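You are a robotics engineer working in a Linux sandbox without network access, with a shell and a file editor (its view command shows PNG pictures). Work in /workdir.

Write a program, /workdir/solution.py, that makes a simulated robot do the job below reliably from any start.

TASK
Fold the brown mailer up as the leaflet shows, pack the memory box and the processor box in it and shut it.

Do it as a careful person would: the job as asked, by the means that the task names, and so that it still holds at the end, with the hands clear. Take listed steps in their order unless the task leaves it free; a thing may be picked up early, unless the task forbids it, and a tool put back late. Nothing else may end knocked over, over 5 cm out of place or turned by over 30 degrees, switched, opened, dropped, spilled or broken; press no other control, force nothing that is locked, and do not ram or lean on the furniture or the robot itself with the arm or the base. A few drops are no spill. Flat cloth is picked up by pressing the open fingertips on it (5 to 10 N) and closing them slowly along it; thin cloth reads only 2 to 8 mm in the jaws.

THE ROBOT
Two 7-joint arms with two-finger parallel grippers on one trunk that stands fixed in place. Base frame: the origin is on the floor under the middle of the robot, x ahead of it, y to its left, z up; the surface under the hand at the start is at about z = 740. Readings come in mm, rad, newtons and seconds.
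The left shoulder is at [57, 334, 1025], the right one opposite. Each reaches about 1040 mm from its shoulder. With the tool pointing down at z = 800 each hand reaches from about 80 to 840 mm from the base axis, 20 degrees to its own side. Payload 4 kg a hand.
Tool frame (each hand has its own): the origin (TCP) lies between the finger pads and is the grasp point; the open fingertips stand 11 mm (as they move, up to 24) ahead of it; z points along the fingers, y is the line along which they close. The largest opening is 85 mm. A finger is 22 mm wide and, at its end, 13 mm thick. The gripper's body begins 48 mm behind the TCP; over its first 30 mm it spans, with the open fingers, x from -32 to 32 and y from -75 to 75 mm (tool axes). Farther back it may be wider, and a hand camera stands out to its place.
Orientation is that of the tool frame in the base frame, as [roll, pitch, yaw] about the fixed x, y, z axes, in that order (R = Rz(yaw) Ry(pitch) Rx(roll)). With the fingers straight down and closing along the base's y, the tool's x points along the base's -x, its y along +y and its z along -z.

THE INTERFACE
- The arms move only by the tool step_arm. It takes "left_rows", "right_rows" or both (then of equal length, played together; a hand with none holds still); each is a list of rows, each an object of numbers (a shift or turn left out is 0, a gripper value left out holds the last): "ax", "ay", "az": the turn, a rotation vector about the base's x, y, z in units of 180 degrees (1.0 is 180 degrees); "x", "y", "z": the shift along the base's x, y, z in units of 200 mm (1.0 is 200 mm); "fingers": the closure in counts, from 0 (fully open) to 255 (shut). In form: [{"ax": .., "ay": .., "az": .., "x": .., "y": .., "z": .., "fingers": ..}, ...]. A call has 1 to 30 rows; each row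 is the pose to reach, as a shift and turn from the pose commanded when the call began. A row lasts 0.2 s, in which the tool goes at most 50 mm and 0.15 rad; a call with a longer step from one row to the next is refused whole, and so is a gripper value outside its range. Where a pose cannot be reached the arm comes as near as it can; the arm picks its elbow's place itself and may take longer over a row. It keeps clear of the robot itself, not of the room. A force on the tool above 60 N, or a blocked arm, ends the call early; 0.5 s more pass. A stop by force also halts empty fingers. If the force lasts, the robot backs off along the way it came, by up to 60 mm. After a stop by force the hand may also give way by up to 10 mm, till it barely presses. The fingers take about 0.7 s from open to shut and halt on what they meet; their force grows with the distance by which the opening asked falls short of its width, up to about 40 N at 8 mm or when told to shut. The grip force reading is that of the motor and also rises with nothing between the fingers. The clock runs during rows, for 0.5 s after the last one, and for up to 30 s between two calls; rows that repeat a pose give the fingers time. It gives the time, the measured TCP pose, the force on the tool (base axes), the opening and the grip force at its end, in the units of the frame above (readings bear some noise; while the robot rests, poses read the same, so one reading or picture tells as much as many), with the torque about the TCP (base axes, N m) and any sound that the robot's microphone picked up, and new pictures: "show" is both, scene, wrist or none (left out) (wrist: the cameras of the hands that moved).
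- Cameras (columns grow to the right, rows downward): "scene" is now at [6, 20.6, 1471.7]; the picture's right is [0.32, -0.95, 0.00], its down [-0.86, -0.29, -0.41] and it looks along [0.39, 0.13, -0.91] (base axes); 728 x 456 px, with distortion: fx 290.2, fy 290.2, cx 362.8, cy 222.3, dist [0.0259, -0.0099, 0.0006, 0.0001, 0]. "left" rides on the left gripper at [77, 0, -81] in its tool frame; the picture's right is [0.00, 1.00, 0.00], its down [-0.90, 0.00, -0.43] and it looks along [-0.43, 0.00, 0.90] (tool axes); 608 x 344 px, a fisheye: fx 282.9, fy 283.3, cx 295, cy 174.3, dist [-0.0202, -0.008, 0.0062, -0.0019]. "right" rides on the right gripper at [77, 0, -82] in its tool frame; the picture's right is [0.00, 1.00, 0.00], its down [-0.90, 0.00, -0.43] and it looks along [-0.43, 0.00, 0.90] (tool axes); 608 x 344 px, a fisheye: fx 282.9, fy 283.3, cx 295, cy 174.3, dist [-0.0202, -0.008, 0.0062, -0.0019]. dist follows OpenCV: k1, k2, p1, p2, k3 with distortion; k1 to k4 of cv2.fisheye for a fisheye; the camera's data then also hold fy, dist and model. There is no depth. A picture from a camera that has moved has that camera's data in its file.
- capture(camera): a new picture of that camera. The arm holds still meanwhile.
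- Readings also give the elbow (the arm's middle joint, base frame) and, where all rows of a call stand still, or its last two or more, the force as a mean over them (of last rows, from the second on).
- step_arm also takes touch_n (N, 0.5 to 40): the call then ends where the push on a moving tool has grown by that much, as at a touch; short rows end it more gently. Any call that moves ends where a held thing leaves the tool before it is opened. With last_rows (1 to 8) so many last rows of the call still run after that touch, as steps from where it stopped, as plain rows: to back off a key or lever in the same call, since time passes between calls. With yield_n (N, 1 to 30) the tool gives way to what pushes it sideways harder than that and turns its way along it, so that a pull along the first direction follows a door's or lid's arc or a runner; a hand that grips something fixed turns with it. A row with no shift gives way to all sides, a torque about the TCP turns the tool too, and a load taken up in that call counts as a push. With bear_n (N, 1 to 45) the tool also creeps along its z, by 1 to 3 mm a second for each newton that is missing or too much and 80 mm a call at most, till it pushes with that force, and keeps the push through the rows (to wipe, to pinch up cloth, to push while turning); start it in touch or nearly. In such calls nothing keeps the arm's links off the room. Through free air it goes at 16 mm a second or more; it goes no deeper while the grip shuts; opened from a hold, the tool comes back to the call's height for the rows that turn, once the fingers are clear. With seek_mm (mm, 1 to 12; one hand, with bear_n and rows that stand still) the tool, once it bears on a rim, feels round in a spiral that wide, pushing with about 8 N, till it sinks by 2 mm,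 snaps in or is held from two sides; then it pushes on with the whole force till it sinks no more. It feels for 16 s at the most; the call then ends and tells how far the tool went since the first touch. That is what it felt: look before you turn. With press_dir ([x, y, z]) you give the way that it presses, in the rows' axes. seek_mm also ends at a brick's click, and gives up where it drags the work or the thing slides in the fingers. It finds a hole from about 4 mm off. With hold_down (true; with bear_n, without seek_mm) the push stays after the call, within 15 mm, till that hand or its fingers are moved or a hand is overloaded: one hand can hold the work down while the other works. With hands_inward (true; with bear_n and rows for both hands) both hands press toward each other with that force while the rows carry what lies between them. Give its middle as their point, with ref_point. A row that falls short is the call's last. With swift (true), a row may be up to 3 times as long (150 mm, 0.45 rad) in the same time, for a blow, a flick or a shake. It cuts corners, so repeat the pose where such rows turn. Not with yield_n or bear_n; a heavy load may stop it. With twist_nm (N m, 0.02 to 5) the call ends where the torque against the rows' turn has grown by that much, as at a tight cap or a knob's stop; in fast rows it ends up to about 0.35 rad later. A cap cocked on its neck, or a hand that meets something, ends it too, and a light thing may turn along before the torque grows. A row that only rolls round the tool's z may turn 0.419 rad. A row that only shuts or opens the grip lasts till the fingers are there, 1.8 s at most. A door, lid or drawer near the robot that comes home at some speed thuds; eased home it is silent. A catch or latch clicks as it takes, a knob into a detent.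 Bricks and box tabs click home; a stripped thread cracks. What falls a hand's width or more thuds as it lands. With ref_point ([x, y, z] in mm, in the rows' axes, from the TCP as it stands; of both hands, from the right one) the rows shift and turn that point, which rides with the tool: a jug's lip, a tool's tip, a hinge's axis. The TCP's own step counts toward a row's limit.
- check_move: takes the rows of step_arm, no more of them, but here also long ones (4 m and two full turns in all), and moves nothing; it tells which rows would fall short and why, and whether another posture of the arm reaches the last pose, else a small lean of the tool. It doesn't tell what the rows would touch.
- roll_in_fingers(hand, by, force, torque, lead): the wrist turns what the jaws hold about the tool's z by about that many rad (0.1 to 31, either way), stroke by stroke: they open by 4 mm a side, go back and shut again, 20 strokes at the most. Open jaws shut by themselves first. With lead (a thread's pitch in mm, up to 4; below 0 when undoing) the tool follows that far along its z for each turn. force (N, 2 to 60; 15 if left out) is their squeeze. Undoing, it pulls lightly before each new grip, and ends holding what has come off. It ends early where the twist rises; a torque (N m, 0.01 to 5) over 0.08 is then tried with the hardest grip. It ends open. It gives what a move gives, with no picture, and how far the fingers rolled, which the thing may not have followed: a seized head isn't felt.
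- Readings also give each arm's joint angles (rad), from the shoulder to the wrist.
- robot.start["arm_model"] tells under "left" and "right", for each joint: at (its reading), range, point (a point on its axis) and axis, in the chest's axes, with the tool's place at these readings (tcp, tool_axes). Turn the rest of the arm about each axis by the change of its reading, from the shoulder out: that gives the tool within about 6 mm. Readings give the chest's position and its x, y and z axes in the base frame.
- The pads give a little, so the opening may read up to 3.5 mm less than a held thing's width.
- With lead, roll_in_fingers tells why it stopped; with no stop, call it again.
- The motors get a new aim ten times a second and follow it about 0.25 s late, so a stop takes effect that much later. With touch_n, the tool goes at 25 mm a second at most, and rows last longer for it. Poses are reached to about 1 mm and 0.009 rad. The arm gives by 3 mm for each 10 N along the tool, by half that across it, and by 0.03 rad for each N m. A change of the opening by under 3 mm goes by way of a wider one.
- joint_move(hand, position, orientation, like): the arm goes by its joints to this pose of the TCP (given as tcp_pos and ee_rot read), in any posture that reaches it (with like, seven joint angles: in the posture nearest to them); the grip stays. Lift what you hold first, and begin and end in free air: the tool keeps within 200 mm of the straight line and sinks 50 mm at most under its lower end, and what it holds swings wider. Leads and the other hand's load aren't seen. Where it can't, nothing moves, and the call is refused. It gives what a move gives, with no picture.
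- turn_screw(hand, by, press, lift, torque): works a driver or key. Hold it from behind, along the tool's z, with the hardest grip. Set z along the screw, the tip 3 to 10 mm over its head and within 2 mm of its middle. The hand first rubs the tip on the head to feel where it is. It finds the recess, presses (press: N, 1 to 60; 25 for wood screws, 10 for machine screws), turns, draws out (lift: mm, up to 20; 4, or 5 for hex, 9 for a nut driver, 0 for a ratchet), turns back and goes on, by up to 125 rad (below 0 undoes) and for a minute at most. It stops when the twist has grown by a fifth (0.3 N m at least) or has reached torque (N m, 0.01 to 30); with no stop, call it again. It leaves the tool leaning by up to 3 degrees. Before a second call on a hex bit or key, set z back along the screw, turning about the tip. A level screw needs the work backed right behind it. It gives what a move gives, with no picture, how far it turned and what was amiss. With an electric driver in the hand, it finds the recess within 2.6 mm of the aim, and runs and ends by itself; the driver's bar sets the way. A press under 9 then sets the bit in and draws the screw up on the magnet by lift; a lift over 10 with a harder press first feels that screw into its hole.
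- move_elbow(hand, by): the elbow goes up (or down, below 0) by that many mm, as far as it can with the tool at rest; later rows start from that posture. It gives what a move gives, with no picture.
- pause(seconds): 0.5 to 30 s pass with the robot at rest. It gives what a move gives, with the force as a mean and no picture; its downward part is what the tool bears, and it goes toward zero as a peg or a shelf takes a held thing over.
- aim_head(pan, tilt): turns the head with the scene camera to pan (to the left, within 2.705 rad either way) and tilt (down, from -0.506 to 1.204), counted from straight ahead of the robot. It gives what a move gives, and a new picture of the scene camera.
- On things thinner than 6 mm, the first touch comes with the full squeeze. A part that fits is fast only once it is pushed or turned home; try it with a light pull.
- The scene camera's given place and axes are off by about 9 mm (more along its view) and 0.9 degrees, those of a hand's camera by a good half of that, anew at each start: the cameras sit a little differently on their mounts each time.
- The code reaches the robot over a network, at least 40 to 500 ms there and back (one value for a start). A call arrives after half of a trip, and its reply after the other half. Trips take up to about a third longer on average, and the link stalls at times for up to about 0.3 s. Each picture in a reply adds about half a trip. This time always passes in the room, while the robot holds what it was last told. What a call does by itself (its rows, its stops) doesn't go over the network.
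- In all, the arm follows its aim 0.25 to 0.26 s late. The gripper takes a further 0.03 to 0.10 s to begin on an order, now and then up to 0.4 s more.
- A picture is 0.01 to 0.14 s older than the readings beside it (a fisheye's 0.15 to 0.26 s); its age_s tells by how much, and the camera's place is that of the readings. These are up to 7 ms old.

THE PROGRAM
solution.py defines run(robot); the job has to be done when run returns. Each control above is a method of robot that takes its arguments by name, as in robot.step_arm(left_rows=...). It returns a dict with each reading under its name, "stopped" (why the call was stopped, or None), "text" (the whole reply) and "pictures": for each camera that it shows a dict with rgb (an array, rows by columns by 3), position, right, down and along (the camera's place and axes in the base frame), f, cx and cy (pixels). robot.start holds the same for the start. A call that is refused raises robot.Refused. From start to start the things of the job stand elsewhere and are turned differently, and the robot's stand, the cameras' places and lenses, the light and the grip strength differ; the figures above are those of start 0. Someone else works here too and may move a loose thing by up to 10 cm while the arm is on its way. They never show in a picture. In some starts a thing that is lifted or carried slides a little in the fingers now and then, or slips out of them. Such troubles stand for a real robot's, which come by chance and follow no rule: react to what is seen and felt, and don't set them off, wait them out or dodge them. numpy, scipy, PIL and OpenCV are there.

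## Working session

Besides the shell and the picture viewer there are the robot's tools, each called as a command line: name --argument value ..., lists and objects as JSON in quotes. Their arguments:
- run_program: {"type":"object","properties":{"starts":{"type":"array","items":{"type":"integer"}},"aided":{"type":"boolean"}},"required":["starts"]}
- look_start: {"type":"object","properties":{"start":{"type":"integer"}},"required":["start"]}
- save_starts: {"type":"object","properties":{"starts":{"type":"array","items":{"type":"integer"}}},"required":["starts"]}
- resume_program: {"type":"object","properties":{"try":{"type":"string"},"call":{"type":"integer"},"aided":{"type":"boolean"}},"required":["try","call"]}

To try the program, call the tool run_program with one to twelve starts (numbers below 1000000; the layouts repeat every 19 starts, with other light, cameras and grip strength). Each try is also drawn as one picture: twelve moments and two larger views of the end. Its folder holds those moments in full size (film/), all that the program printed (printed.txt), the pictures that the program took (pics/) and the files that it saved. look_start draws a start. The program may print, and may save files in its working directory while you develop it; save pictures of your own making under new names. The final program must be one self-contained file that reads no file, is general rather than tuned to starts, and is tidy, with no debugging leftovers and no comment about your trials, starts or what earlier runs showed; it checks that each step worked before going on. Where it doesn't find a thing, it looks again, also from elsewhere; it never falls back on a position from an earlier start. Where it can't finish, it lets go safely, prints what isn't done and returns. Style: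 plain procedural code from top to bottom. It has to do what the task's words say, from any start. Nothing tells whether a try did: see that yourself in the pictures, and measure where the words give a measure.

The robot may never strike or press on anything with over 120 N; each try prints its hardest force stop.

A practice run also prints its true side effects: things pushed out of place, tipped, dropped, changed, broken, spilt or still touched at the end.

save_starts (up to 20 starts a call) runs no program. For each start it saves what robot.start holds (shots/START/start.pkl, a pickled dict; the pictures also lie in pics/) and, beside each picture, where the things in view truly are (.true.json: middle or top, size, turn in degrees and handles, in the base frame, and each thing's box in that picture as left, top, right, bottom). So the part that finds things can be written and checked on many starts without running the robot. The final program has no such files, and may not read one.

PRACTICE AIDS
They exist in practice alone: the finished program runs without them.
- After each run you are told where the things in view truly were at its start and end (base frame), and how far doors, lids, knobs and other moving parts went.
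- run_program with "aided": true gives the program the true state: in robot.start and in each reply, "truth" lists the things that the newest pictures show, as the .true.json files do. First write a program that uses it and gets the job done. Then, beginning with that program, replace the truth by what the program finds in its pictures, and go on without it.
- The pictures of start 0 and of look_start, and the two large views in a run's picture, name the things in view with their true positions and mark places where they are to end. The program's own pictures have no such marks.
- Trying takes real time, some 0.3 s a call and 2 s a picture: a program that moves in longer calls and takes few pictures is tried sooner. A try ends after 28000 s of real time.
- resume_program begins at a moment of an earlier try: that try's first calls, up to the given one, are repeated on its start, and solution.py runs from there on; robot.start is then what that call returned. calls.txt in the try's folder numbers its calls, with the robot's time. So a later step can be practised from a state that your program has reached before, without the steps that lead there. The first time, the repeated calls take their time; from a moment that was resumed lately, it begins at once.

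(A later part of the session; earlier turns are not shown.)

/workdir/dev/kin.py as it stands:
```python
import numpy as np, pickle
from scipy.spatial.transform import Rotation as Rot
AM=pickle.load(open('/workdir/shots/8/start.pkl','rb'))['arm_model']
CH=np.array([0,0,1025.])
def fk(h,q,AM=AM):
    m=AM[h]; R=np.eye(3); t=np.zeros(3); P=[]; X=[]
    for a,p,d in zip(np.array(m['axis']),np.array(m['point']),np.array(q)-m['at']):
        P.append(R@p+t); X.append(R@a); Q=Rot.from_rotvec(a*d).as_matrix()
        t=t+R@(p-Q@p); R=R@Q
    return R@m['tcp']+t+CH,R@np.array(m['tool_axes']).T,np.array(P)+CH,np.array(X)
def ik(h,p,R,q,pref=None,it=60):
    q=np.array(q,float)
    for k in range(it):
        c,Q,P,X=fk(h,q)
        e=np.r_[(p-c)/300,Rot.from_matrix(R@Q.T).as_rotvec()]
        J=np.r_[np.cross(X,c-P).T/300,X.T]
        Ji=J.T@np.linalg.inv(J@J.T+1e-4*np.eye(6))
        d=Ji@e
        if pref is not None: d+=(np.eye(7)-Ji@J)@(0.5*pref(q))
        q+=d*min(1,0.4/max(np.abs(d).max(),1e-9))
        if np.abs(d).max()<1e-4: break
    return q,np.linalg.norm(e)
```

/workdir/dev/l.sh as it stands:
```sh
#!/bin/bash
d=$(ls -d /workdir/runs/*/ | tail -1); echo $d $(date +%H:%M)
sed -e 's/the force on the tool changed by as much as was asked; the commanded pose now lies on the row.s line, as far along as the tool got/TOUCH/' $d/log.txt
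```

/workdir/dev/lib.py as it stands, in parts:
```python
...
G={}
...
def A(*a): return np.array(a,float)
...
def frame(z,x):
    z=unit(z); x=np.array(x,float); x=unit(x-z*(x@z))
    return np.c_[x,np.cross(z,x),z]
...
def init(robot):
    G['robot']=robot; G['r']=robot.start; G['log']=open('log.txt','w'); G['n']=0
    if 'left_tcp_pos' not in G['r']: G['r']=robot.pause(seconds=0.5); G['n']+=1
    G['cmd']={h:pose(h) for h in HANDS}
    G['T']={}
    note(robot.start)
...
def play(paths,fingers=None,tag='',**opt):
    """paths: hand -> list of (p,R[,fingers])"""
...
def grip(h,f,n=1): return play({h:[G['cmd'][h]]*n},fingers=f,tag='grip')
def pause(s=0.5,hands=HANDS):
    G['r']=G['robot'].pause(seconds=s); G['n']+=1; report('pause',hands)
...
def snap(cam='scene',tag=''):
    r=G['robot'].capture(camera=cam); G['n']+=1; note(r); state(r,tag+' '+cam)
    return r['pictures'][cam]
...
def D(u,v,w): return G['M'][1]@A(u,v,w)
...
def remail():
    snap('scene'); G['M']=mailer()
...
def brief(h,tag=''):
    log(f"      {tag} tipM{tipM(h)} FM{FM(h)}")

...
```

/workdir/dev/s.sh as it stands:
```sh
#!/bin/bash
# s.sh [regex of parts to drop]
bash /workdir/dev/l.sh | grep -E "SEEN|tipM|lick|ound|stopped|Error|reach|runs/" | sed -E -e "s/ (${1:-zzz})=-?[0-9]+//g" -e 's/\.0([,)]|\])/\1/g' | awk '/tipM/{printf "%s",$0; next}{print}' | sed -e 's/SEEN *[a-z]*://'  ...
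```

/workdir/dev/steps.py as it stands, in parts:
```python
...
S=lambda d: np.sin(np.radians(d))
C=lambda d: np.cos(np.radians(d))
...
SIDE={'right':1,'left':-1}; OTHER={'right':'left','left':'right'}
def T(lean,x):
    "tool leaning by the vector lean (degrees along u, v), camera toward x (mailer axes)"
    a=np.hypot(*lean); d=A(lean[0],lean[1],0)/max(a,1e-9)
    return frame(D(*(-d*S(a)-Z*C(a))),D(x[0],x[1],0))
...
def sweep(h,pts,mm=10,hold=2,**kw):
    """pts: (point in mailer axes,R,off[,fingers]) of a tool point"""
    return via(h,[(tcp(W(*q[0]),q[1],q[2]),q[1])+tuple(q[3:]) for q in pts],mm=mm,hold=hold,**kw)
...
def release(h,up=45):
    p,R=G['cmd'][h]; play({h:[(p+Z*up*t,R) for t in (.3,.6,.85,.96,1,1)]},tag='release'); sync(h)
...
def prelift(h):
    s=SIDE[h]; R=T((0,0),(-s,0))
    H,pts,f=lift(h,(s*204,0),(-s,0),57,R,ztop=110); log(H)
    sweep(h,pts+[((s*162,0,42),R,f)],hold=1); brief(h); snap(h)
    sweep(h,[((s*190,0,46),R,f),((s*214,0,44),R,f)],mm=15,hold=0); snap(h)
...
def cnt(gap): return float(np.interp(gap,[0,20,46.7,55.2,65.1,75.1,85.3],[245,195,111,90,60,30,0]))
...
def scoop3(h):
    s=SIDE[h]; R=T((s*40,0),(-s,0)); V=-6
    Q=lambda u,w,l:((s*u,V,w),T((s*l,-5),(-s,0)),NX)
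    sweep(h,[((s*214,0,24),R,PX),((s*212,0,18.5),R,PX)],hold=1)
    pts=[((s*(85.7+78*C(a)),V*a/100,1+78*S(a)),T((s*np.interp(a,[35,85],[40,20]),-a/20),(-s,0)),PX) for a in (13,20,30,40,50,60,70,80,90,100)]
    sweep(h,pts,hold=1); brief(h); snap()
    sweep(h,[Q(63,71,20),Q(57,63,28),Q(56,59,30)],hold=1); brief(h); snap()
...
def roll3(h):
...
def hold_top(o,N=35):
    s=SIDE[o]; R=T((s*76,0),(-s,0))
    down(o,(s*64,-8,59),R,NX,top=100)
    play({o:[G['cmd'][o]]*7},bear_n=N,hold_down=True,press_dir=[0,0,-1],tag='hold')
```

```bash
cd /workdir; bash dev/s.sh '[RL]wg|Tk|Lid|R[fb]e|Row' | sed -e 's/ [LR][a-z][a-z]=-\?[012]\b//g'
```

```text
/workdir/runs/058_start10/ 12:54
[1] ([327, -165, 741], -91, 0) Lfe=68 Lbe=68 Rwt=76 Riw=103
[3] 338.6 hold R p[ 316.9 -249.3 809.5] e[0. 0. 0.] a[0. 0. 0.] F[ 2.5 -0.9 34.1] g0.0 heard: click
[5] ([327, -165, 741], -91, 0) Lfe=68 Lbe=68 Rwt=93 Riw=87
[7] 345.5 touch L p[327.1 -66.2 807.7] e[-1.1 0. 0. ] a[ 0.5 0.6 -0.1] F[-1. 0.8 0.7] g47.5 stopped in row 6 (left hand): TOUCH
 tipM[-75.3 -1.7 63.3] FM[-0.8 -1. 0.7][8] ([327, -165, 741], -91, 0) F=85 Lfe=68 Lbe=68 Rwt=97 Riw=84
 tipM[-79.5 0.2 48.6] FM[-1.8 0.8 3.8][10] ([327, -165, 741], -91, 0) Lfe=60 Lbe=59 Rwt=97 Riw=83
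[12] ([327, -165, 741], -91, 0) F=91 Lfe=59 Lbe=59 Rwt=97 Riw=83
[13] ([327, -165, 741], -91, 0) F=91 Lfe=59 Lbe=59 Rwt=97 Riw=83
[15] 359.8 table L p[331.4 55.7 763.9] e[-0.1 0.3 0. ] a[0.4 0. 0.7] F[ 0.7 -0.5 0.6] g0.0 stopped in row 4 (left hand): TOUCH
 tipM[-214.5 0.8 -0.1] FM[-5.5 -0.5 2.5] tipM[-214.4 0.6 0. ] FM[-9.3 0.5 2.6] tipM[-208.4 -0.1 24.8] FM[-10.7 2.5 4.2] tipM[-173.9 -1.5 42.3] FM[-0.2 0.4 0.6][20] ([326, -165, 741], -91, 0) F=91 Lfe=59 Lbe=59 Lwt=13 Liw=59 Rwt=97 Riw=83
[22] ([326, -165, 741], -91, 0) F=91 B=87 Liw=27 Rwt=97 Riw=83
 tipM[-82.6 -5.5 73.3] FM[-0.2 -0.4 0. ][25] ([326, -165, 741], -91, 0) F=87 Lfe=60 Lbe=59 Liw=41 Rwt=97 Riw=83
 tipM[-47. -6.4 65.1] FM[ 0.3 -0.2 -0.1][27] ([326, -165, 741], -91, 0) F=87 B=87 Lfe=60 Lbe=59 Rwt=97 Riw=83
 tipM[-39.9 -7.5 49.8] FM[ 0.7 0.4 -0.1][29] ([326, -165, 741], -91, 0) F=87 B=87 Lfe=60 Lbe=59 Rwt=97 Riw=83
 tipM[-43.6 -6.5 31. ] FM[ 0.4 -0.3 -0.8][31] ([326, -165, 741], -91, 0) F=87 B=87 Lfe=60 Lbe=59 Rwt=97 Riw=83
 tipM[-71.9 -5.7 27.1] FM[ 0.2 -0.6 0.7][33] ([326, -165, 741], -91, 0) F=87 Lfe=60 Lbe=59 Rwt=97 Riw=83
 tipM[-72. -5.8 16.7] FM[ 0. -0.1 -0.5][35] ([326, -165, 741], -91, 0) F=87 B=87 Lfe=60 Lbe=59 Rwt=97 Riw=83
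 tipM[-72.6 -6.6 14.1] FM[-0.5 0.2 -0.5][37] ([326, -165, 741], -91, 0) F=87 B=87 Lfe=60 Lbe=59 Rwt=97 Riw=83
 tipM[-71.7 -5.3 10.1] FM[-0.1 0.6 0.2][39] ([326, -165, 741], -91, 0) F=87 B=87 Lfe=60 Lbe=59 Rwt=97 Riw=83
 tipM[-72.1 -5.8 5.5] FM[ 0. -0.3 -0.2][41] ([326, -165, 741], -91, 0) F=87 B=87 Lfe=60 Lbe=59 Rwt=97 Riw=83
[43] ([326, -165, 741], -91, 0) F=87 B=87 Lfe=60 Lbe=59 Rwt=97 Riw=83
[45] ([327, -165, 741], -91, 0) F=87 B=87 Lfe=60 Lbe=59 Rwt=97 Riw=83
```

```bash
cd /workdir; cat >> dev/steps.py <<'EOF'
def ears_again(h):
    s=SIDE[h]; R=T((s*58,0),(-s,0)); P=lambda *a:[((s*u,v,w),R,CEN) for u,v,w in a]
    sweep(h,P((125,0,45),(122,0,20)),mm=25,hold=0)
    sweep(h,P((75,0,18),(63,-10,18),(62,-24,18),(62,-32,18)),mm=10); brief(h); snap(h)
    sweep(h,P((62,0,18),(62,24,18),(62,32,18)),mm=10); brief(h); snap(h)
    sweep(h,P((62,0,18),(62,0,70),(130,-5,80)),mm=20,hold=0); snap(h)
EOF
cat > solution.py <<'EOF'
import sys; sys.path.insert(0,'/workdir/dev')
from steps import *
def run(robot):
    init(robot); remail()
    hold_top('right'); release('left',40); remail()
    ears_again('left'); remail()
    prelift('left'); scoop3('left'); roll3('left')
    release('right',60); remail()
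    hold_top('left'); release('left',60); remail()
    pause()
EOF
```

```text
(no output)
```

resume_program --try "057_start10" --call 149 --aided true

```text
start 10: the program ran to its end; ended at 403 s after 50 calls; force stops 0; side effects: none; picture: runs/059_start10/film.png
truly, at the start (base frame, mm): brown mailer middle [455.0, -89.0, 741.0], turned 176.0 degrees; memory box middle [321.0, 141.0, 748.0], turned -135.0 degrees; brown mailer inside top [454.0, -93.0, 742.0], turned 176.0 degrees; processor box middle [457.0, 129.0, 748.0], turned -18.0 degrees; key switch middle [439.0, 274.0, 756.0], turned -90.0 degrees; key switch middle [439.0, 316.0, 756.0], turned -90.0 degrees; small knob middle [483.0, 402.0, 748.0], turned -90.0 degrees; key switch middle [395.0, 274.0, 756.0], turned -90.0 degrees; key switch middle [395.0, 316.0, 756.0], turned -90.0 degrees; rubber stamp middle [635.0, 115.0, 779.0], turned -100.0 degrees; leaflet middle [737.0, 460.0, 873.0], turned -90.0 degrees; switch holder middle [373.0, 295.0, 747.0], turned -90.0 degrees; small knob middle [483.0, 460.0, 748.0], turned -90.0 degrees; brown mailer lid middle [444.0, -245.0, 741.0], turned to -0.0 degrees (shut 90.0, open 0.0); key switch middle [351.0, 274.0, 756.0], turned -90.0 degrees; key switch middle [351.0, 316.0, 756.0], turned -90.0 degrees
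truly, at the end (base frame, mm): brown mailer middle [319.0, -168.0, 741.0], turned -89.0 degrees; memory box middle [321.0, 141.0, 748.0], turned -135.0 degrees; brown mailer inside top [323.0, -168.0, 742.0], turned -89.0 degrees; processor box middle [457.0, 129.0, 748.0], turned -18.0 degrees; brown mailer right wall top middle [320.0, -251.0, 797.0], turned to 96.1 degrees (shut 90.0, open 0.0); brown mailer left lid wing middle [378.0, -68.0, 848.0], turned to 0.9 degrees (shut 90.0, open 0.0); brown mailer right lid wing middle [382.0, -265.0, 848.0], turned to -1.0 degrees (shut 90.0, open 0.0); brown mailer left front ear middle [289.0, -80.0, 767.0], turned to 76.3 degrees (shut 90.0, open 0.0); brown mailer left back ear middle [356.0, -67.0, 769.0], turned to 43.2 degrees (shut 90.0, open 0.0); brown mailer right inner wall middle [320.0, -249.0, 769.0], turned to 83.1 degrees (shut 90.0, open 0.0); brown mailer right outer wall middle [321.0, -254.0, 769.0], turned to 89.6 degrees (shut 90.0, open 0.0); brown mailer left outer wall middle [317.0, -54.0, 741.0], turned to -0.0 degrees (shut 90.0, open 0.0); brown mailer lid middle [379.0, -167.0, 846.0], turned to -0.5 degrees (shut 90.0, open 0.0); brown mailer left wall top middle [317.0, -23.0, 741.0], turned to 0.7 degrees (shut 90.0, open 0.0); brown mailer left inner wall middle [316.0, 2.0, 755.0], turned to 29.6 degrees (shut 90.0, open 0.0); brown mailer front wall middle [269.0, -168.0, 769.0], turned to 91.4 degrees (shut 90.0, open 0.0)
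truly, parts that move: brown mailer lid turns from 90 (shut) to 0 (open) degrees: -0 at the start, -0.5 to -0 on the way, -0.5 at the end; brown mailer left wall top turns from 90 (shut) to 0 (open) degrees: 2.5 at the start, -0.2 to 12.7 on the way, 0.7 at the end; brown mailer left outer wall turns from 90 (shut) to 0 (open) degrees: -0.2 at the start, -0.2 to 6.3 on the way, -0 at the end; brown mailer left inner wall turns from 90 (shut) to 0 (open) degrees: -0 at the start, -0 to 55.5 on the way, 29.6 at the end; brown mailer left front ear turns from 90 (shut) to 0 (open) degrees: 68.2 at the start, 68.2 to 158.2 on the way, 76.3 at the end; brown mailer left back ear turns from 90 (shut) to 0 (open) degrees: 67.6 at the start, 19.7 to 73.3 on the way, 43.2 at the end; brown mailer right wall top turns from 90 (shut) to 0 (open) degrees: 75.8 at the start, 75 to 97.1 on the way, 96.1 at the end; brown mailer right lid wing turns from 90 (shut) to 0 (open) degrees: -1.1 at the start, -1.1 to -1 on the way, -1 at the end
```

```bash
cd /workdir; bash dev/s.sh '[RL]wg|Tk|Lid|R[fb]e|Row|Riw|Rwt' | sed -e 's/ [LR][a-z][a-z]=-\?[012]\b//g'
```

```text
/workdir/runs/059_start10/ 12:59
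[1] ([327, -165, 741], -91, 0) Lfe=68 Lbe=68
[3] 338.6 hold R p[ 316.9 -249.3 809.5] e[0. 0. 0.] a[0. 0. 0.] F[ 2.5 -0.9 34.1] g0.0 heard: click
[5] ([327, -165, 741], -91, 0) Lfe=68 Lbe=68
 tipM[-61.1 -33.6 18.7] FM[0.8 1.3 1. ][8] ([325, -164, 741], -90, 0) F=85 B=85 Lfe=158 Lbe=73
 tipM[-62.5 29.6 17.4] FM[-0.5 0.4 0.3][10] ([338, -169, 741], -99, 0) B=85 Lfe=88 Lbe=20
[12] ([323, -165, 741], -89, 0) Lfe=83 Lbe=43
[13] ([323, -165, 741], -89, 0) Lfe=83 Lbe=43
[15] 356.5 table L p[318.9 55.4 764. ] e[-0.6 -0.5 0. ] a[0.5 0.2 0.7] F[-1.6 0.2 0.3] g0.1 stopped in row 4 (left hand): TOUCH
 tipM[-214.3 0.5 0.2] FM[-6.3 0.2 3.3] tipM[-214.1 0.1 0.3] FM[-7.8 1.4 1.9] tipM[-208.3 -0.1 24.1] FM[-10.6 0.7 4.8] tipM[-173.1 -0.6 40.3] FM[ 0.2 -0.3 -0.2][20] ([323, -165, 741], -89, 0) F=85 Lfe=83 Lbe=43 Low=6 Lwt=13 Liw=55
[22] ([323, -165, 741], -89, 0) F=85 B=85 Liw=25
 tipM[-82.1 -5.3 74.3] FM[-0.6 0.4 -0.2][25] ([323, -165, 741], -89, 0) F=85 Lfe=83 Lbe=43 Liw=40
 tipM[-46.3 -6.3 65.9] FM[ 0. 0.7 -0.3][27] ([323, -165, 741], -89, 0) F=85 Lfe=83 Lbe=43
 tipM[-40.5 -5.9 49.5] FM[-0.2 -0.1 -0.3][29] ([323, -165, 741], -89, 0) F=85 B=85 Lfe=83 Lbe=43
 tipM[-43.2 -6.5 31.1] FM[-0.4 -0.8 0.4][31] ([323, -165, 741], -89, 0) F=85 B=85 Lfe=83 Lbe=43
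 tipM[-70.4 -5.3 25.7] FM[-0. -0.6 -0.1][33] ([323, -165, 741], -89, 0) F=85 Lfe=83 Lbe=43
 tipM[-73.5 -6.4 18.1] FM[ 0.9 -1. 0.4][35] ([323, -165, 741], -89, 0) F=85 Lfe=83 Lbe=43 Liw=40
 tipM[-72. -6.6 13.7] FM[-0.4 0.4 -0.5][37] ([323, -165, 741], -89, 0) F=85 B=85 Lfe=83 Lbe=43
 tipM[-72.6 -5.9 10.1] FM[-0.4 -0.5 1.2][39] ([323, -165, 741], -89, 0) F=85 Lfe=82 Lbe=43 Liw=40
 tipM[-71.7 -3.9 7.3] FM[0.2 2.7 5.7][41] ([323, -165, 741], -89, 0) F=88 B=85 Lfe=83 Lbe=43
[43] ([323, -165, 741], -89, 0) F=86 B=85 Lfe=80
[45] ([324, -167, 741], -89, 0) F=86 Lfe=80 Lbe=43
[49] ([319, -168, 741], -89, 0) Lfe=76 Lbe=43
```

```bash
cd /workdir; cat >> dev/steps.py <<'EOF'
def ears_again(h):
    s=SIDE[h]; R=T((s*58,0),(-s,0)); P=lambda *a:[((s*u,v,w),R,CEN) for u,v,w in a]
    sweep(h,P((128,-22,45)),mm=25,hold=0)
    for e in (-1,1):
        sweep(h,P((125,e*23,18),(105,e*23,18)),mm=25,hold=0)
        sweep(h,P((85,e*24,18),(70,e*28,18),(62,e*31.5,18)),mm=10); brief(h); snap(h)
        sweep(h,P((72,e*26,18),(90,e*23,18),(125,e*23,18)),mm=20,hold=0)
    sweep(h,P((140,0,70)),mm=30,hold=0); snap(h)
EOF
sed -i "s/prelift('left'); scoop3('left'); roll3('left')/prelift('left'); scoop3('left')\n    if now('left outer wall')<60: return\n    roll3('left')/" solution.py
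```

```text
(no output)
```

resume_program --try "057_start10" --call 149 --aided true

```text
start 10: the program ran to its end; ended at 405 s after 52 calls; force stops 0; side effects: none; picture: runs/060_start10/film.png
truly, at the start (base frame, mm): brown mailer middle [455.0, -89.0, 741.0], turned 176.0 degrees; memory box middle [321.0, 141.0, 748.0], turned -135.0 degrees; brown mailer inside top [454.0, -93.0, 742.0], turned 176.0 degrees; processor box middle [457.0, 129.0, 748.0], turned -18.0 degrees; key switch middle [439.0, 274.0, 756.0], turned -90.0 degrees; key switch middle [439.0, 316.0, 756.0], turned -90.0 degrees; small knob middle [483.0, 402.0, 748.0], turned -90.0 degrees; key switch middle [395.0, 274.0, 756.0], turned -90.0 degrees; key switch middle [395.0, 316.0, 756.0], turned -90.0 degrees; rubber stamp middle [635.0, 115.0, 779.0], turned -100.0 degrees; leaflet middle [737.0, 460.0, 873.0], turned -90.0 degrees; switch holder middle [373.0, 295.0, 747.0], turned -90.0 degrees; small knob middle [483.0, 460.0, 748.0], turned -90.0 degrees; brown mailer lid middle [444.0, -245.0, 741.0], turned to -0.0 degrees (shut 90.0, open 0.0); key switch middle [351.0, 274.0, 756.0], turned -90.0 degrees; key switch middle [351.0, 316.0, 756.0], turned -90.0 degrees
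truly, at the end (base frame, mm): brown mailer middle [327.0, -165.0, 741.0], turned -91.0 degrees; memory box middle [321.0, 141.0, 748.0], turned -135.0 degrees; brown mailer inside top [331.0, -165.0, 742.0], turned -91.0 degrees; processor box middle [457.0, 129.0, 748.0], turned -18.0 degrees; brown mailer left wall top middle [329.0, -81.0, 797.0], turned to 95.4 degrees (shut 90.0, open 0.0); brown mailer right wall top middle [325.0, -249.0, 797.0], turned to 96.9 degrees (shut 90.0, open 0.0); brown mailer right lid wing middle [385.0, -265.0, 848.0], turned to -1.0 degrees (shut 90.0, open 0.0); brown mailer left lid wing middle [389.0, -68.0, 848.0], turned to 0.9 degrees (shut 90.0, open 0.0); brown mailer left inner wall middle [329.0, -84.0, 769.0], turned to 83.8 degrees (shut 90.0, open 0.0); brown mailer left outer wall middle [329.0, -79.0, 769.0], turned to 89.5 degrees (shut 90.0, open 0.0); brown mailer left front ear middle [298.0, -81.0, 769.0], turned to 89.4 degrees (shut 90.0, open 0.0); brown mailer right outer wall middle [324.0, -251.0, 769.0], turned to 89.5 degrees (shut 90.0, open 0.0); brown mailer right inner wall middle [325.0, -246.0, 769.0], turned to 83.5 degrees (shut 90.0, open 0.0); brown mailer left back ear middle [360.0, -82.0, 769.0], turned to 89.4 degrees (shut 90.0, open 0.0); brown mailer lid middle [387.0, -167.0, 847.0], turned to -0.5 degrees (shut 90.0, open 0.0); brown mailer front wall middle [273.0, -164.0, 769.0], turned to 85.3 degrees (shut 90.0, open 0.0)
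truly, parts that move: brown mailer lid turns from 90 (shut) to 0 (open) degrees: -0 at the start, -0.5 to -0 on the way, -0.5 at the end; brown mailer left wall top turns from 90 (shut) to 0 (open) degrees: 2.5 at the start, -1.9 to 97 on the way, 95.4 at the end; brown mailer left outer wall turns from 90 (shut) to 0 (open) degrees: -0.2 at the start, -0.2 to 90.6 on the way, 89.5 at the end; brown mailer left inner wall turns from 90 (shut) to 0 (open) degrees: -0 at the start, -0 to 129.5 on the way, 83.8 at the end; brown mailer left front ear turns from 90 (shut) to 0 (open) degrees: 68.2 at the start, 68.2 to 162.1 on the way, 89.4 at the end; brown mailer left back ear turns from 90 (shut) to 0 (open) degrees: 67.6 at the start, 67.6 to 160.2 on the way, 89.4 at the end; brown mailer right wall top turns from 90 (shut) to 0 (open) degrees: 75.8 at the start, 75 to 97.2 on the way, 96.9 at the end; brown mailer right lid wing turns from 90 (shut) to 0 (open) degrees: -1.1 at the start, -1.1 to -1 on the way, -1 at the end
```

```bash
cd /workdir; bash dev/s.sh '[RL]wg|Tk|Lid|R[fb]e|Row|Riw|Rwt' | sed -e 's/ [LR][a-z][a-z]=-\?[012]\b//g'
```

```text
/workdir/runs/060_start10/ 13:02
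[1] ([327, -165, 741], -91, 0) Lfe=68 Lbe=68
[3] 338.6 hold R p[ 317.6 -250.1 809.8] e[0. 0. 0.] a[0. 0. 0.] F[ 3.5 -2.9 34.3] g0.0 heard: click
[5] ([327, -165, 741], -91, 0) Lfe=68 Lbe=68
 tipM[-62.4 -33.2 16.8] FM[ 0.3 0.6 -0.1][9] ([327, -164, 741], -91, 0) F=85 B=85 Lfe=162 Lbe=68
 tipM[-60.3 31.4 18.5] FM[0.6 0.2 0.5][13] ([327, -164, 741], -91, 0) B=85 Lfe=85 Lbe=160
[16] ([327, -164, 741], -91, 0) Lfe=85 Lbe=84
[17] ([327, -164, 741], -91, 0) Lfe=85 Lbe=84
[19] 360.3 table L p[331.2 57.3 764. ] e[ 1.1 -1. 0. ] a[0.3 0.1 0.7] F[0.2 0.6 0. ] g0.1 stopped in row 5 (left hand): TOUCH
 tipM[-213.9 0.3 0.6] FM[-5.2 0.9 0.3] tipM[-213.8 0.2 0.3] FM[-8. 0.6 1.1] tipM[-208.8 0. 24.3] FM[-9.1 0.5 2.7] tipM[-173.9 0. 53.9] FM[-9.1 -5.6 24.3][24] ([326, -164, 741], -91, 0) F=85 Lbe=84 Liw=75
[26] ([326, -164, 741], -91, 0) F=85 B=85 Liw=36
 tipM[-82.4 -6.1 75. ] FM[ 0.4 -0.5 1. ][29] ([326, -164, 741], -91, 0) Lfe=88 Lbe=88 Low=78 Lwt=8 Liw=62
 tipM[-47.5 -7. 63.7] FM[0.9 0.3 1.3][31] ([326, -164, 741], -91, 0) Lfe=89 Lbe=89 Low=90 Lwt=12 Liw=88
 tipM[-40.1 -5.6 49.7] FM[-0.7 -0.1 0.2][33] ([326, -164, 741], -91, 0) F=85 Lfe=89 Lbe=89 Low=89 Lwt=10 Liw=108
 tipM[-42.1 -7.1 31.7] FM[ 2.2 -0.5 0.7][35] ([326, -164, 741], -91, 0) F=85 Lfe=89 Lbe=89 Low=87 Lwt=9 Liw=127
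 tipM[-69. -7.4 27.1] FM[6.5 0.3 0. ][37] ([326, -164, 742], -91, 0) F=85 Lfe=90 Lbe=90 Low=91 Lwt=49 Liw=129
 tipM[-69.8 -7.1 22. ] FM[4.9 0.1 6.5][39] ([326, -164, 741], -91, 0) F=85 Lfe=90 Lbe=90 Low=90 Lwt=54 Liw=126
 tipM[-69.9 -7.3 19.4] FM[ 2.1 -2.2 8.1][41] ([326, -164, 741], -91, 0) F=85 Lfe=89 Lbe=89 Low=90 Lwt=84 Liw=97
[42] 390.9 L p[319.2 -94.8 782.4] e[-1. -2.9 8.6] a[0.5 0.1 0.5] F[-2.5 -1.1 15.3] g0.1 heard: click
 tipM[-69.3 -7. 18.6] FM[ 1.1 -2.5 15.3][43] ([326, -164, 741], -91, 0) F=85 Lfe=90 Lbe=90 Low=90 Lwt=89 Liw=91
[45] ([326, -164, 741], -91, 0) Lfe=89 Low=90 Lwt=86 Liw=93
[47] ([327, -165, 741], -91, 0) Lfe=89 Low=90 Lwt=86 Liw=93
[51] ([327, -165, 741], -91, 0) Lfe=89 Lbe=89 Low=90 Lwt=95 Liw=84
```

```bash
cd /workdir; grep -l -E " (F|B)=1[5-9][0-9]" runs/*/log.txt | tr '\n' ' '; echo; for f in $(grep -l -E " (F|B)=1[5-9][0-9]" runs/*/log.txt); do grep -B1 -E " (F|B)=1[5-9][0-9]" $f | sed -E -e "s/ [LR][a-z][a-z]=-?[0-9]+//g" | awk '/tipM/{printf "%s",$0; next}{print}' | cut -c1-170 | sed "s|^|${f:5:3} |" | grep -v -- '--' | head -4; done
```

```text
runs/017_start10/log.txt runs/033_start10/log.txt 
017        tipM[-26.4 -22.6  24.7] FM[ 0.8 -4.5  6. ][12] SEEN  left: ([455.0, -89.0, 741.0], 176.0, 0) F=150 B=0
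033        tipM[20.6 22.3 21.2] FM[ 4.4  5.2 30.3][4] SEEN  scene: ([325.0, -162.0, 741.0], -91.0, 0) F=74 B=154
```

```bash
cd /workdir; cat runs/033_start10/solution.py | head -30; grep -E "SEEN|tipM" runs/033_start10/log.txt | cut -c1-200 | head -12; grep -h -o -E "\b(Lid|Tk|[LR][a-z][a-z]|F|B)=-[0-9]+" runs/*/log.txt | sort | uniq -c | sort -t= -k2 -n | head -12; grep -h -o "brown mailer [a-z ]* turns from 90[^;]*-[1-9][0-9][^;]*" runs/*/printed.txt | head; cat runs/017_start10/solution.py
```

```text
import sys; sys.path.insert(0,'/workdir/dev')
from steps import *
def run(robot):
    init(robot); G['M']=mailer()
    h='right'
    sweep(h,[((20,60,250),T((0,0),(1,0)),CEN)],mm=45,hold=0)
    crease(h,1,U=20,lean=25,cam=(0,1),top=190,low=9)
    sweep(h,[((20,-80,240),T((0,0),(1,0)),CEN)],mm=45,hold=0)
    crease(h,-1,U=35,cam=(0,-1),top=60)
       tipM[20.6 22.3 21.2] FM[ 4.4  5.2 30.3]
[4] SEEN  scene: ([325.0, -162.0, 741.0], -91.0, 0) F=74 B=154 Lid=-0 Lfe=-9 Lbe=-25 Low=-0 Lwt=3 Liw=0 Lwg=1 Rbe=-24 Row=0 Rwg=0
[7] SEEN  scene: ([325.0, -162.0, 741.0], -91.0, 0) F=67 B=80 Lid=0 Tk=-45 Lfe=-9 Lbe=-12 Low=-0 Lwt=3 Liw=0 Lwg=1 Rfe=-9 Rwg=0
       tipM[36.  -9.   7.9] FM[-0.2  0.5 -0.4]
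[12] SEEN  scene: ([325.0, -162.0, 741.0], -91.0, 0) F=60 B=80 Lid=0 Lfe=-6 Lbe=-12 Low=-0 Lwt=3 Liw=0 Rfe=-6 Rbe=-11 Row=0 Rwt=-0
[15] SEEN  scene: ([325.0, -163.0, 741.0], -91.0, 0) F=60 B=80 Lid=0 Lfe=-6 Lbe=-12 Low=-0 Lwt=3 Liw=0 Lwg=1 Rfe=-6 Row=0 Rwg=0
      1 Tk=-64
      1 Tk=-45
      1 Tk=-33
      1 Lfe=-27
      1 Rfe=-27
      1 Lbe=-25
      1 Lfe=-24
      1 Rbe=-24
      1 Rfe=-24
      1 Lfe=-21
      1 Rfe=-14
      4 Lbe=-12
import sys; sys.path.insert(0,'/workdir/dev')
from steps import *
def run(robot):
    init(robot); G['M']=mailer()
    h,o='left','right'; U=35
    R=frame([0,0,-1],D(0,-1,0))
    Ro=frame(D(0,-0.45,-1),D(0,1,0))
    both(**{h:(tcp(W(U,-125,150),R),R),o:(tcp(W(U,38,150),Ro),Ro)},fingers=255)
    press(o,W(U,38,7),Ro)
    H=lift(h,(U,-106.3),(0,1),55,R); log(H)
    sweep(h,raise_pts(H,(0,1),55,R),hold=0); brief(h); snap('left')
    f=(-11,0,TIP)
    sweep(h,[((U,-72,38),R,f),((U-30,-51,38),R,f)]+[((U-60,-51+42*S(a),1+42*C(a)),R,f) for a in (25,45,55,62)],mm=7,hold=3); brief(h); snap('left')
    sweep(h,[((U-60,-51+42*S(a),1+44*C(a)),R,f) for a in (45,20,-15)]+[((U-60,-75,80),R,f)],mm=15); snap('left')
    unhold(o,80); snap('scene')
```

```bash
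cd /workdir
cat >> dev/steps.py <<'EOF'
def lidframe(B=85,L=0):
    H=A(0,51.1+56*C(B),1+56*S(B)); l=A(0,C(B+L),S(B+L)); n=A(0,-S(B+L),C(B+L)); return H,l,n
def wingR(h,l,lam=75):
    return frame(D(*(A(-SIDE[h]*S(lam),0,0)-l*C(lam))),D(*l))
def crimp(h,o,out,n,R,gap=7,stay=False,tag=''):
    "sweeps a flap with hinge point o (pointing along out) over toward n and pinches it flat"
    P=lambda *a:[(o+out*x+n*(y-18),R,(0,0,21.5),cnt(36)) for x,y in a]
    sweep(h,P((80,-22),(30,-22)),mm=30,hold=0)
    sweep(h,P((28,-8),(24,6),(14,18),(0,22),(-14,21),(-28,19)),mm=9,hold=2); brief(h); snap(OTHER[h])
    play({h:[G['cmd'][h]+(cnt(g),) for g in (28,20,14,gap,gap,gap)]}); brief(h); snap(OTHER[h])
    if not stay: uncrimp(h,o,out,n,R)
def uncrimp(h,o,out,n,R):
    P=lambda *a:[(o+out*x+n*(y-18),R,(0,0,21.5),cnt(36)) for x,y in a]
    grip(h,cnt(36),3); sweep(h,P((0,21),(60,19)),mm=15,hold=0); snap()
EOF
cat > solution.py <<'EOF'
import sys; sys.path.insert(0,'/workdir/dev')
from steps import *
def run(robot):
    init(robot); remail()
    H,l,n=lidframe(); U=A(1,0,0)
    RL,RR=wingR('left',l),wingR('right',l)
    o=H+l*30-U*77.5
    sweep('left',[(o-U*90+l*20-n*0,RL,CEN,cnt(40)),(o-U*55+l*15,RL,CEN),(o+U*14,RL,CEN)],mm=25); grip('left',255); snap()
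    RF=frame(D(*-l),D(-1,0,0)); f=H+l*99.6+U*10
    sweep('right',[(A(150,20,200),RF,CEN),(f+l*85-n*10,RF,CEN)],mm=40,hold=0)
    crimp('right',f,l,n,RF)
    w=H+l*60+U*77.5
    sweep('right',[(A(170,80,200),RR,CEN)],mm=40,hold=0)
    crimp('right',w,U,n,RR,stay=True)
    grip('left',cnt(36)); sweep('left',[(o-U*70+l*20,RL,CEN)],mm=25,hold=0)
    wl=H+l*60-U*77.5
    crimp('left',wl,-U,n,RL)
    uncrimp('right',w,U,n,RR)
    snap('left'); snap('right'); pause()
EOF
```

```text
(no output)
```

resume_program --try "060_start10" --call 201 --aided true

```text
start 10: the program ran to its end; ended at 455 s after 35 calls; force stops 0; side effects: none; picture: runs/061_start10/film.png
truly, at the start (base frame, mm): brown mailer middle [455.0, -89.0, 741.0], turned 176.0 degrees; memory box middle [321.0, 141.0, 748.0], turned -135.0 degrees; brown mailer inside top [454.0, -93.0, 742.0], turned 176.0 degrees; processor box middle [457.0, 129.0, 748.0], turned -18.0 degrees; key switch middle [439.0, 274.0, 756.0], turned -90.0 degrees; key switch middle [439.0, 316.0, 756.0], turned -90.0 degrees; small knob middle [483.0, 402.0, 748.0], turned -90.0 degrees; key switch middle [395.0, 274.0, 756.0], turned -90.0 degrees; key switch middle [395.0, 316.0, 756.0], turned -90.0 degrees; rubber stamp middle [635.0, 115.0, 779.0], turned -100.0 degrees; leaflet middle [737.0, 460.0, 873.0], turned -90.0 degrees; switch holder middle [373.0, 295.0, 747.0], turned -90.0 degrees; small knob middle [483.0, 460.0, 748.0], turned -90.0 degrees; brown mailer lid middle [444.0, -245.0, 741.0], turned to -0.0 degrees (shut 90.0, open 0.0); key switch middle [351.0, 274.0, 756.0], turned -90.0 degrees; key switch middle [351.0, 316.0, 756.0], turned -90.0 degrees
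truly, at the end (base frame, mm): brown mailer middle [351.0, -176.0, 741.0], turned -100.0 degrees; memory box middle [321.0, 141.0, 748.0], turned -135.0 degrees; brown mailer inside top [354.0, -177.0, 742.0], turned -100.0 degrees; processor box middle [457.0, 129.0, 748.0], turned -18.0 degrees; brown mailer right lid wing middle [377.0, -255.0, 849.0], turned to 103.1 degrees (shut 90.0, open 0.0); brown mailer left lid wing middle [424.0, -89.0, 848.0], turned to 5.1 degrees (shut 90.0, open 0.0); brown mailer right wall top middle [336.0, -259.0, 797.0], turned to 95.6 degrees (shut 90.0, open 0.0); brown mailer left wall top middle [365.0, -94.0, 797.0], turned to 95.5 degrees (shut 90.0, open 0.0); brown mailer right back ear middle [367.0, -264.0, 769.0], turned to 89.4 degrees (shut 90.0, open 0.0); brown mailer right outer wall middle [336.0, -261.0, 769.0], turned to 89.5 degrees (shut 90.0, open 0.0); brown mailer right inner wall middle [337.0, -256.0, 769.0], turned to 83.7 degrees (shut 90.0, open 0.0); brown mailer left outer wall middle [365.0, -91.0, 769.0], turned to 89.5 degrees (shut 90.0, open 0.0); brown mailer left inner wall middle [364.0, -96.0, 769.0], turned to 83.8 degrees (shut 90.0, open 0.0); brown mailer lid middle [409.0, -186.0, 847.0], turned to 0.3 degrees (shut 90.0, open 0.0); brown mailer right front ear middle [306.0, -253.0, 769.0], turned to 89.4 degrees (shut 90.0, open 0.0); brown mailer tuck flap middle [389.0, -183.0, 897.0], turned to 92.3 degrees (shut 90.0, open 0.0)
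truly, parts that move: brown mailer lid turns from 90 (shut) to 0 (open) degrees: -0 at the start, -0.5 to 5.2 on the way, 0.3 at the end; brown mailer left wall top turns from 90 (shut) to 0 (open) degrees: 2.5 at the start, -1.9 to 97 on the way, 95.5 at the end; brown mailer left outer wall turns from 90 (shut) to 0 (open) degrees: -0.2 at the start, -0.2 to 90.6 on the way, 89.5 at the end; brown mailer left inner wall turns from 90 (shut) to 0 (open) degrees: -0 at the start, -0 to 129.5 on the way, 83.8 at the end; brown mailer left front ear turns from 90 (shut) to 0 (open) degrees: 68.2 at the start, 68.2 to 162.1 on the way, 89.4 at the end; brown mailer left back ear turns from 90 (shut) to 0 (open) degrees: 67.6 at the start, 67.6 to 160.2 on the way, 89.4 at the end; brown mailer right wall top turns from 90 (shut) to 0 (open) degrees: 75.8 at the start, 75 to 97.2 on the way, 95.6 at the end; brown mailer right lid wing turns from 90 (shut) to 0 (open) degrees: -1.1 at the start, -1.1 to 172.1 on the way, 103.1 at the end
```

```bash
cd /workdir; bash dev/s.sh '[RL][fb]e|[LR]ow|[LR]iw|[LR]wt'
```

```text
/workdir/runs/061_start10/ 13:10
[1] ([327, -165, 741], -91, 0) Lwg=1 Rwg=-1
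[4] ([324, -164, 741], -91, 0) Lid=-0 Lwg=-0 Rwg=-1
 tipM[ 8.9 60.5 123.6] FM[ 0.2 -1.6 1.7][8] ([324, -165, 743], -91, 2) B=85 Lid=2 Tk=149 Lwg=-0 Rwg=-1
 tipM[ 9.1 60.8 123.2] FM[-0.4 -2.7 -0.3][10] ([327, -166, 741], -90, 0) B=85 Lid=-0 Tk=171 Lwg=-1 Rwg=-1
[13] ([325, -165, 741], -91, 0) F=85 B=85 Lid=-0 Tk=92 Lwg=-0 Rwg=-1
 tipM[ 47.8 60.9 115.9] FM[ 0.1 -0.6 -0.8][17] ([326, -165, 741], -91, 0) B=85 Lid=-0 Tk=92 Lwg=-0 Rwg=150
 tipM[ 47.4 60.9 116. ] FM[ 0.1 -0.4 0.1][19] ([327, -166, 741], -90, 0) B=85 Lid=-0 Tk=92 Lwg=-1 Rwg=172
 tipM[-56.8 59.3 115.2] FM[-28.8 -2.8 0.4][24] ([317, -199, 742], -74, 1) B=85 Lid=-0 Tk=92 Lwg=-5 Rwg=172
 tipM[-54. 63.5 115.4] FM[-21. 0.5 1.4][26] ([314, -200, 748], -82, 8) F=85 B=85 Lid=5 Tk=92 Lwg=5 Rwg=172
[29] ([328, -178, 742], -91, 1) F=85 B=85 Lid=0 Tk=92 Lwg=5 Rwg=171
[32] ([351, -176, 741], -100, 0) F=85 B=85 Lid=0 Tk=92 Lwg=5 Rwg=103
[33] ([351, -176, 741], -100, 0) B=85 Lid=0 Tk=92 Lwg=5 Rwg=103
[34] ([351, -176, 741], -100, 0) Lid=0 Tk=92 Lwg=5 Rwg=103
```

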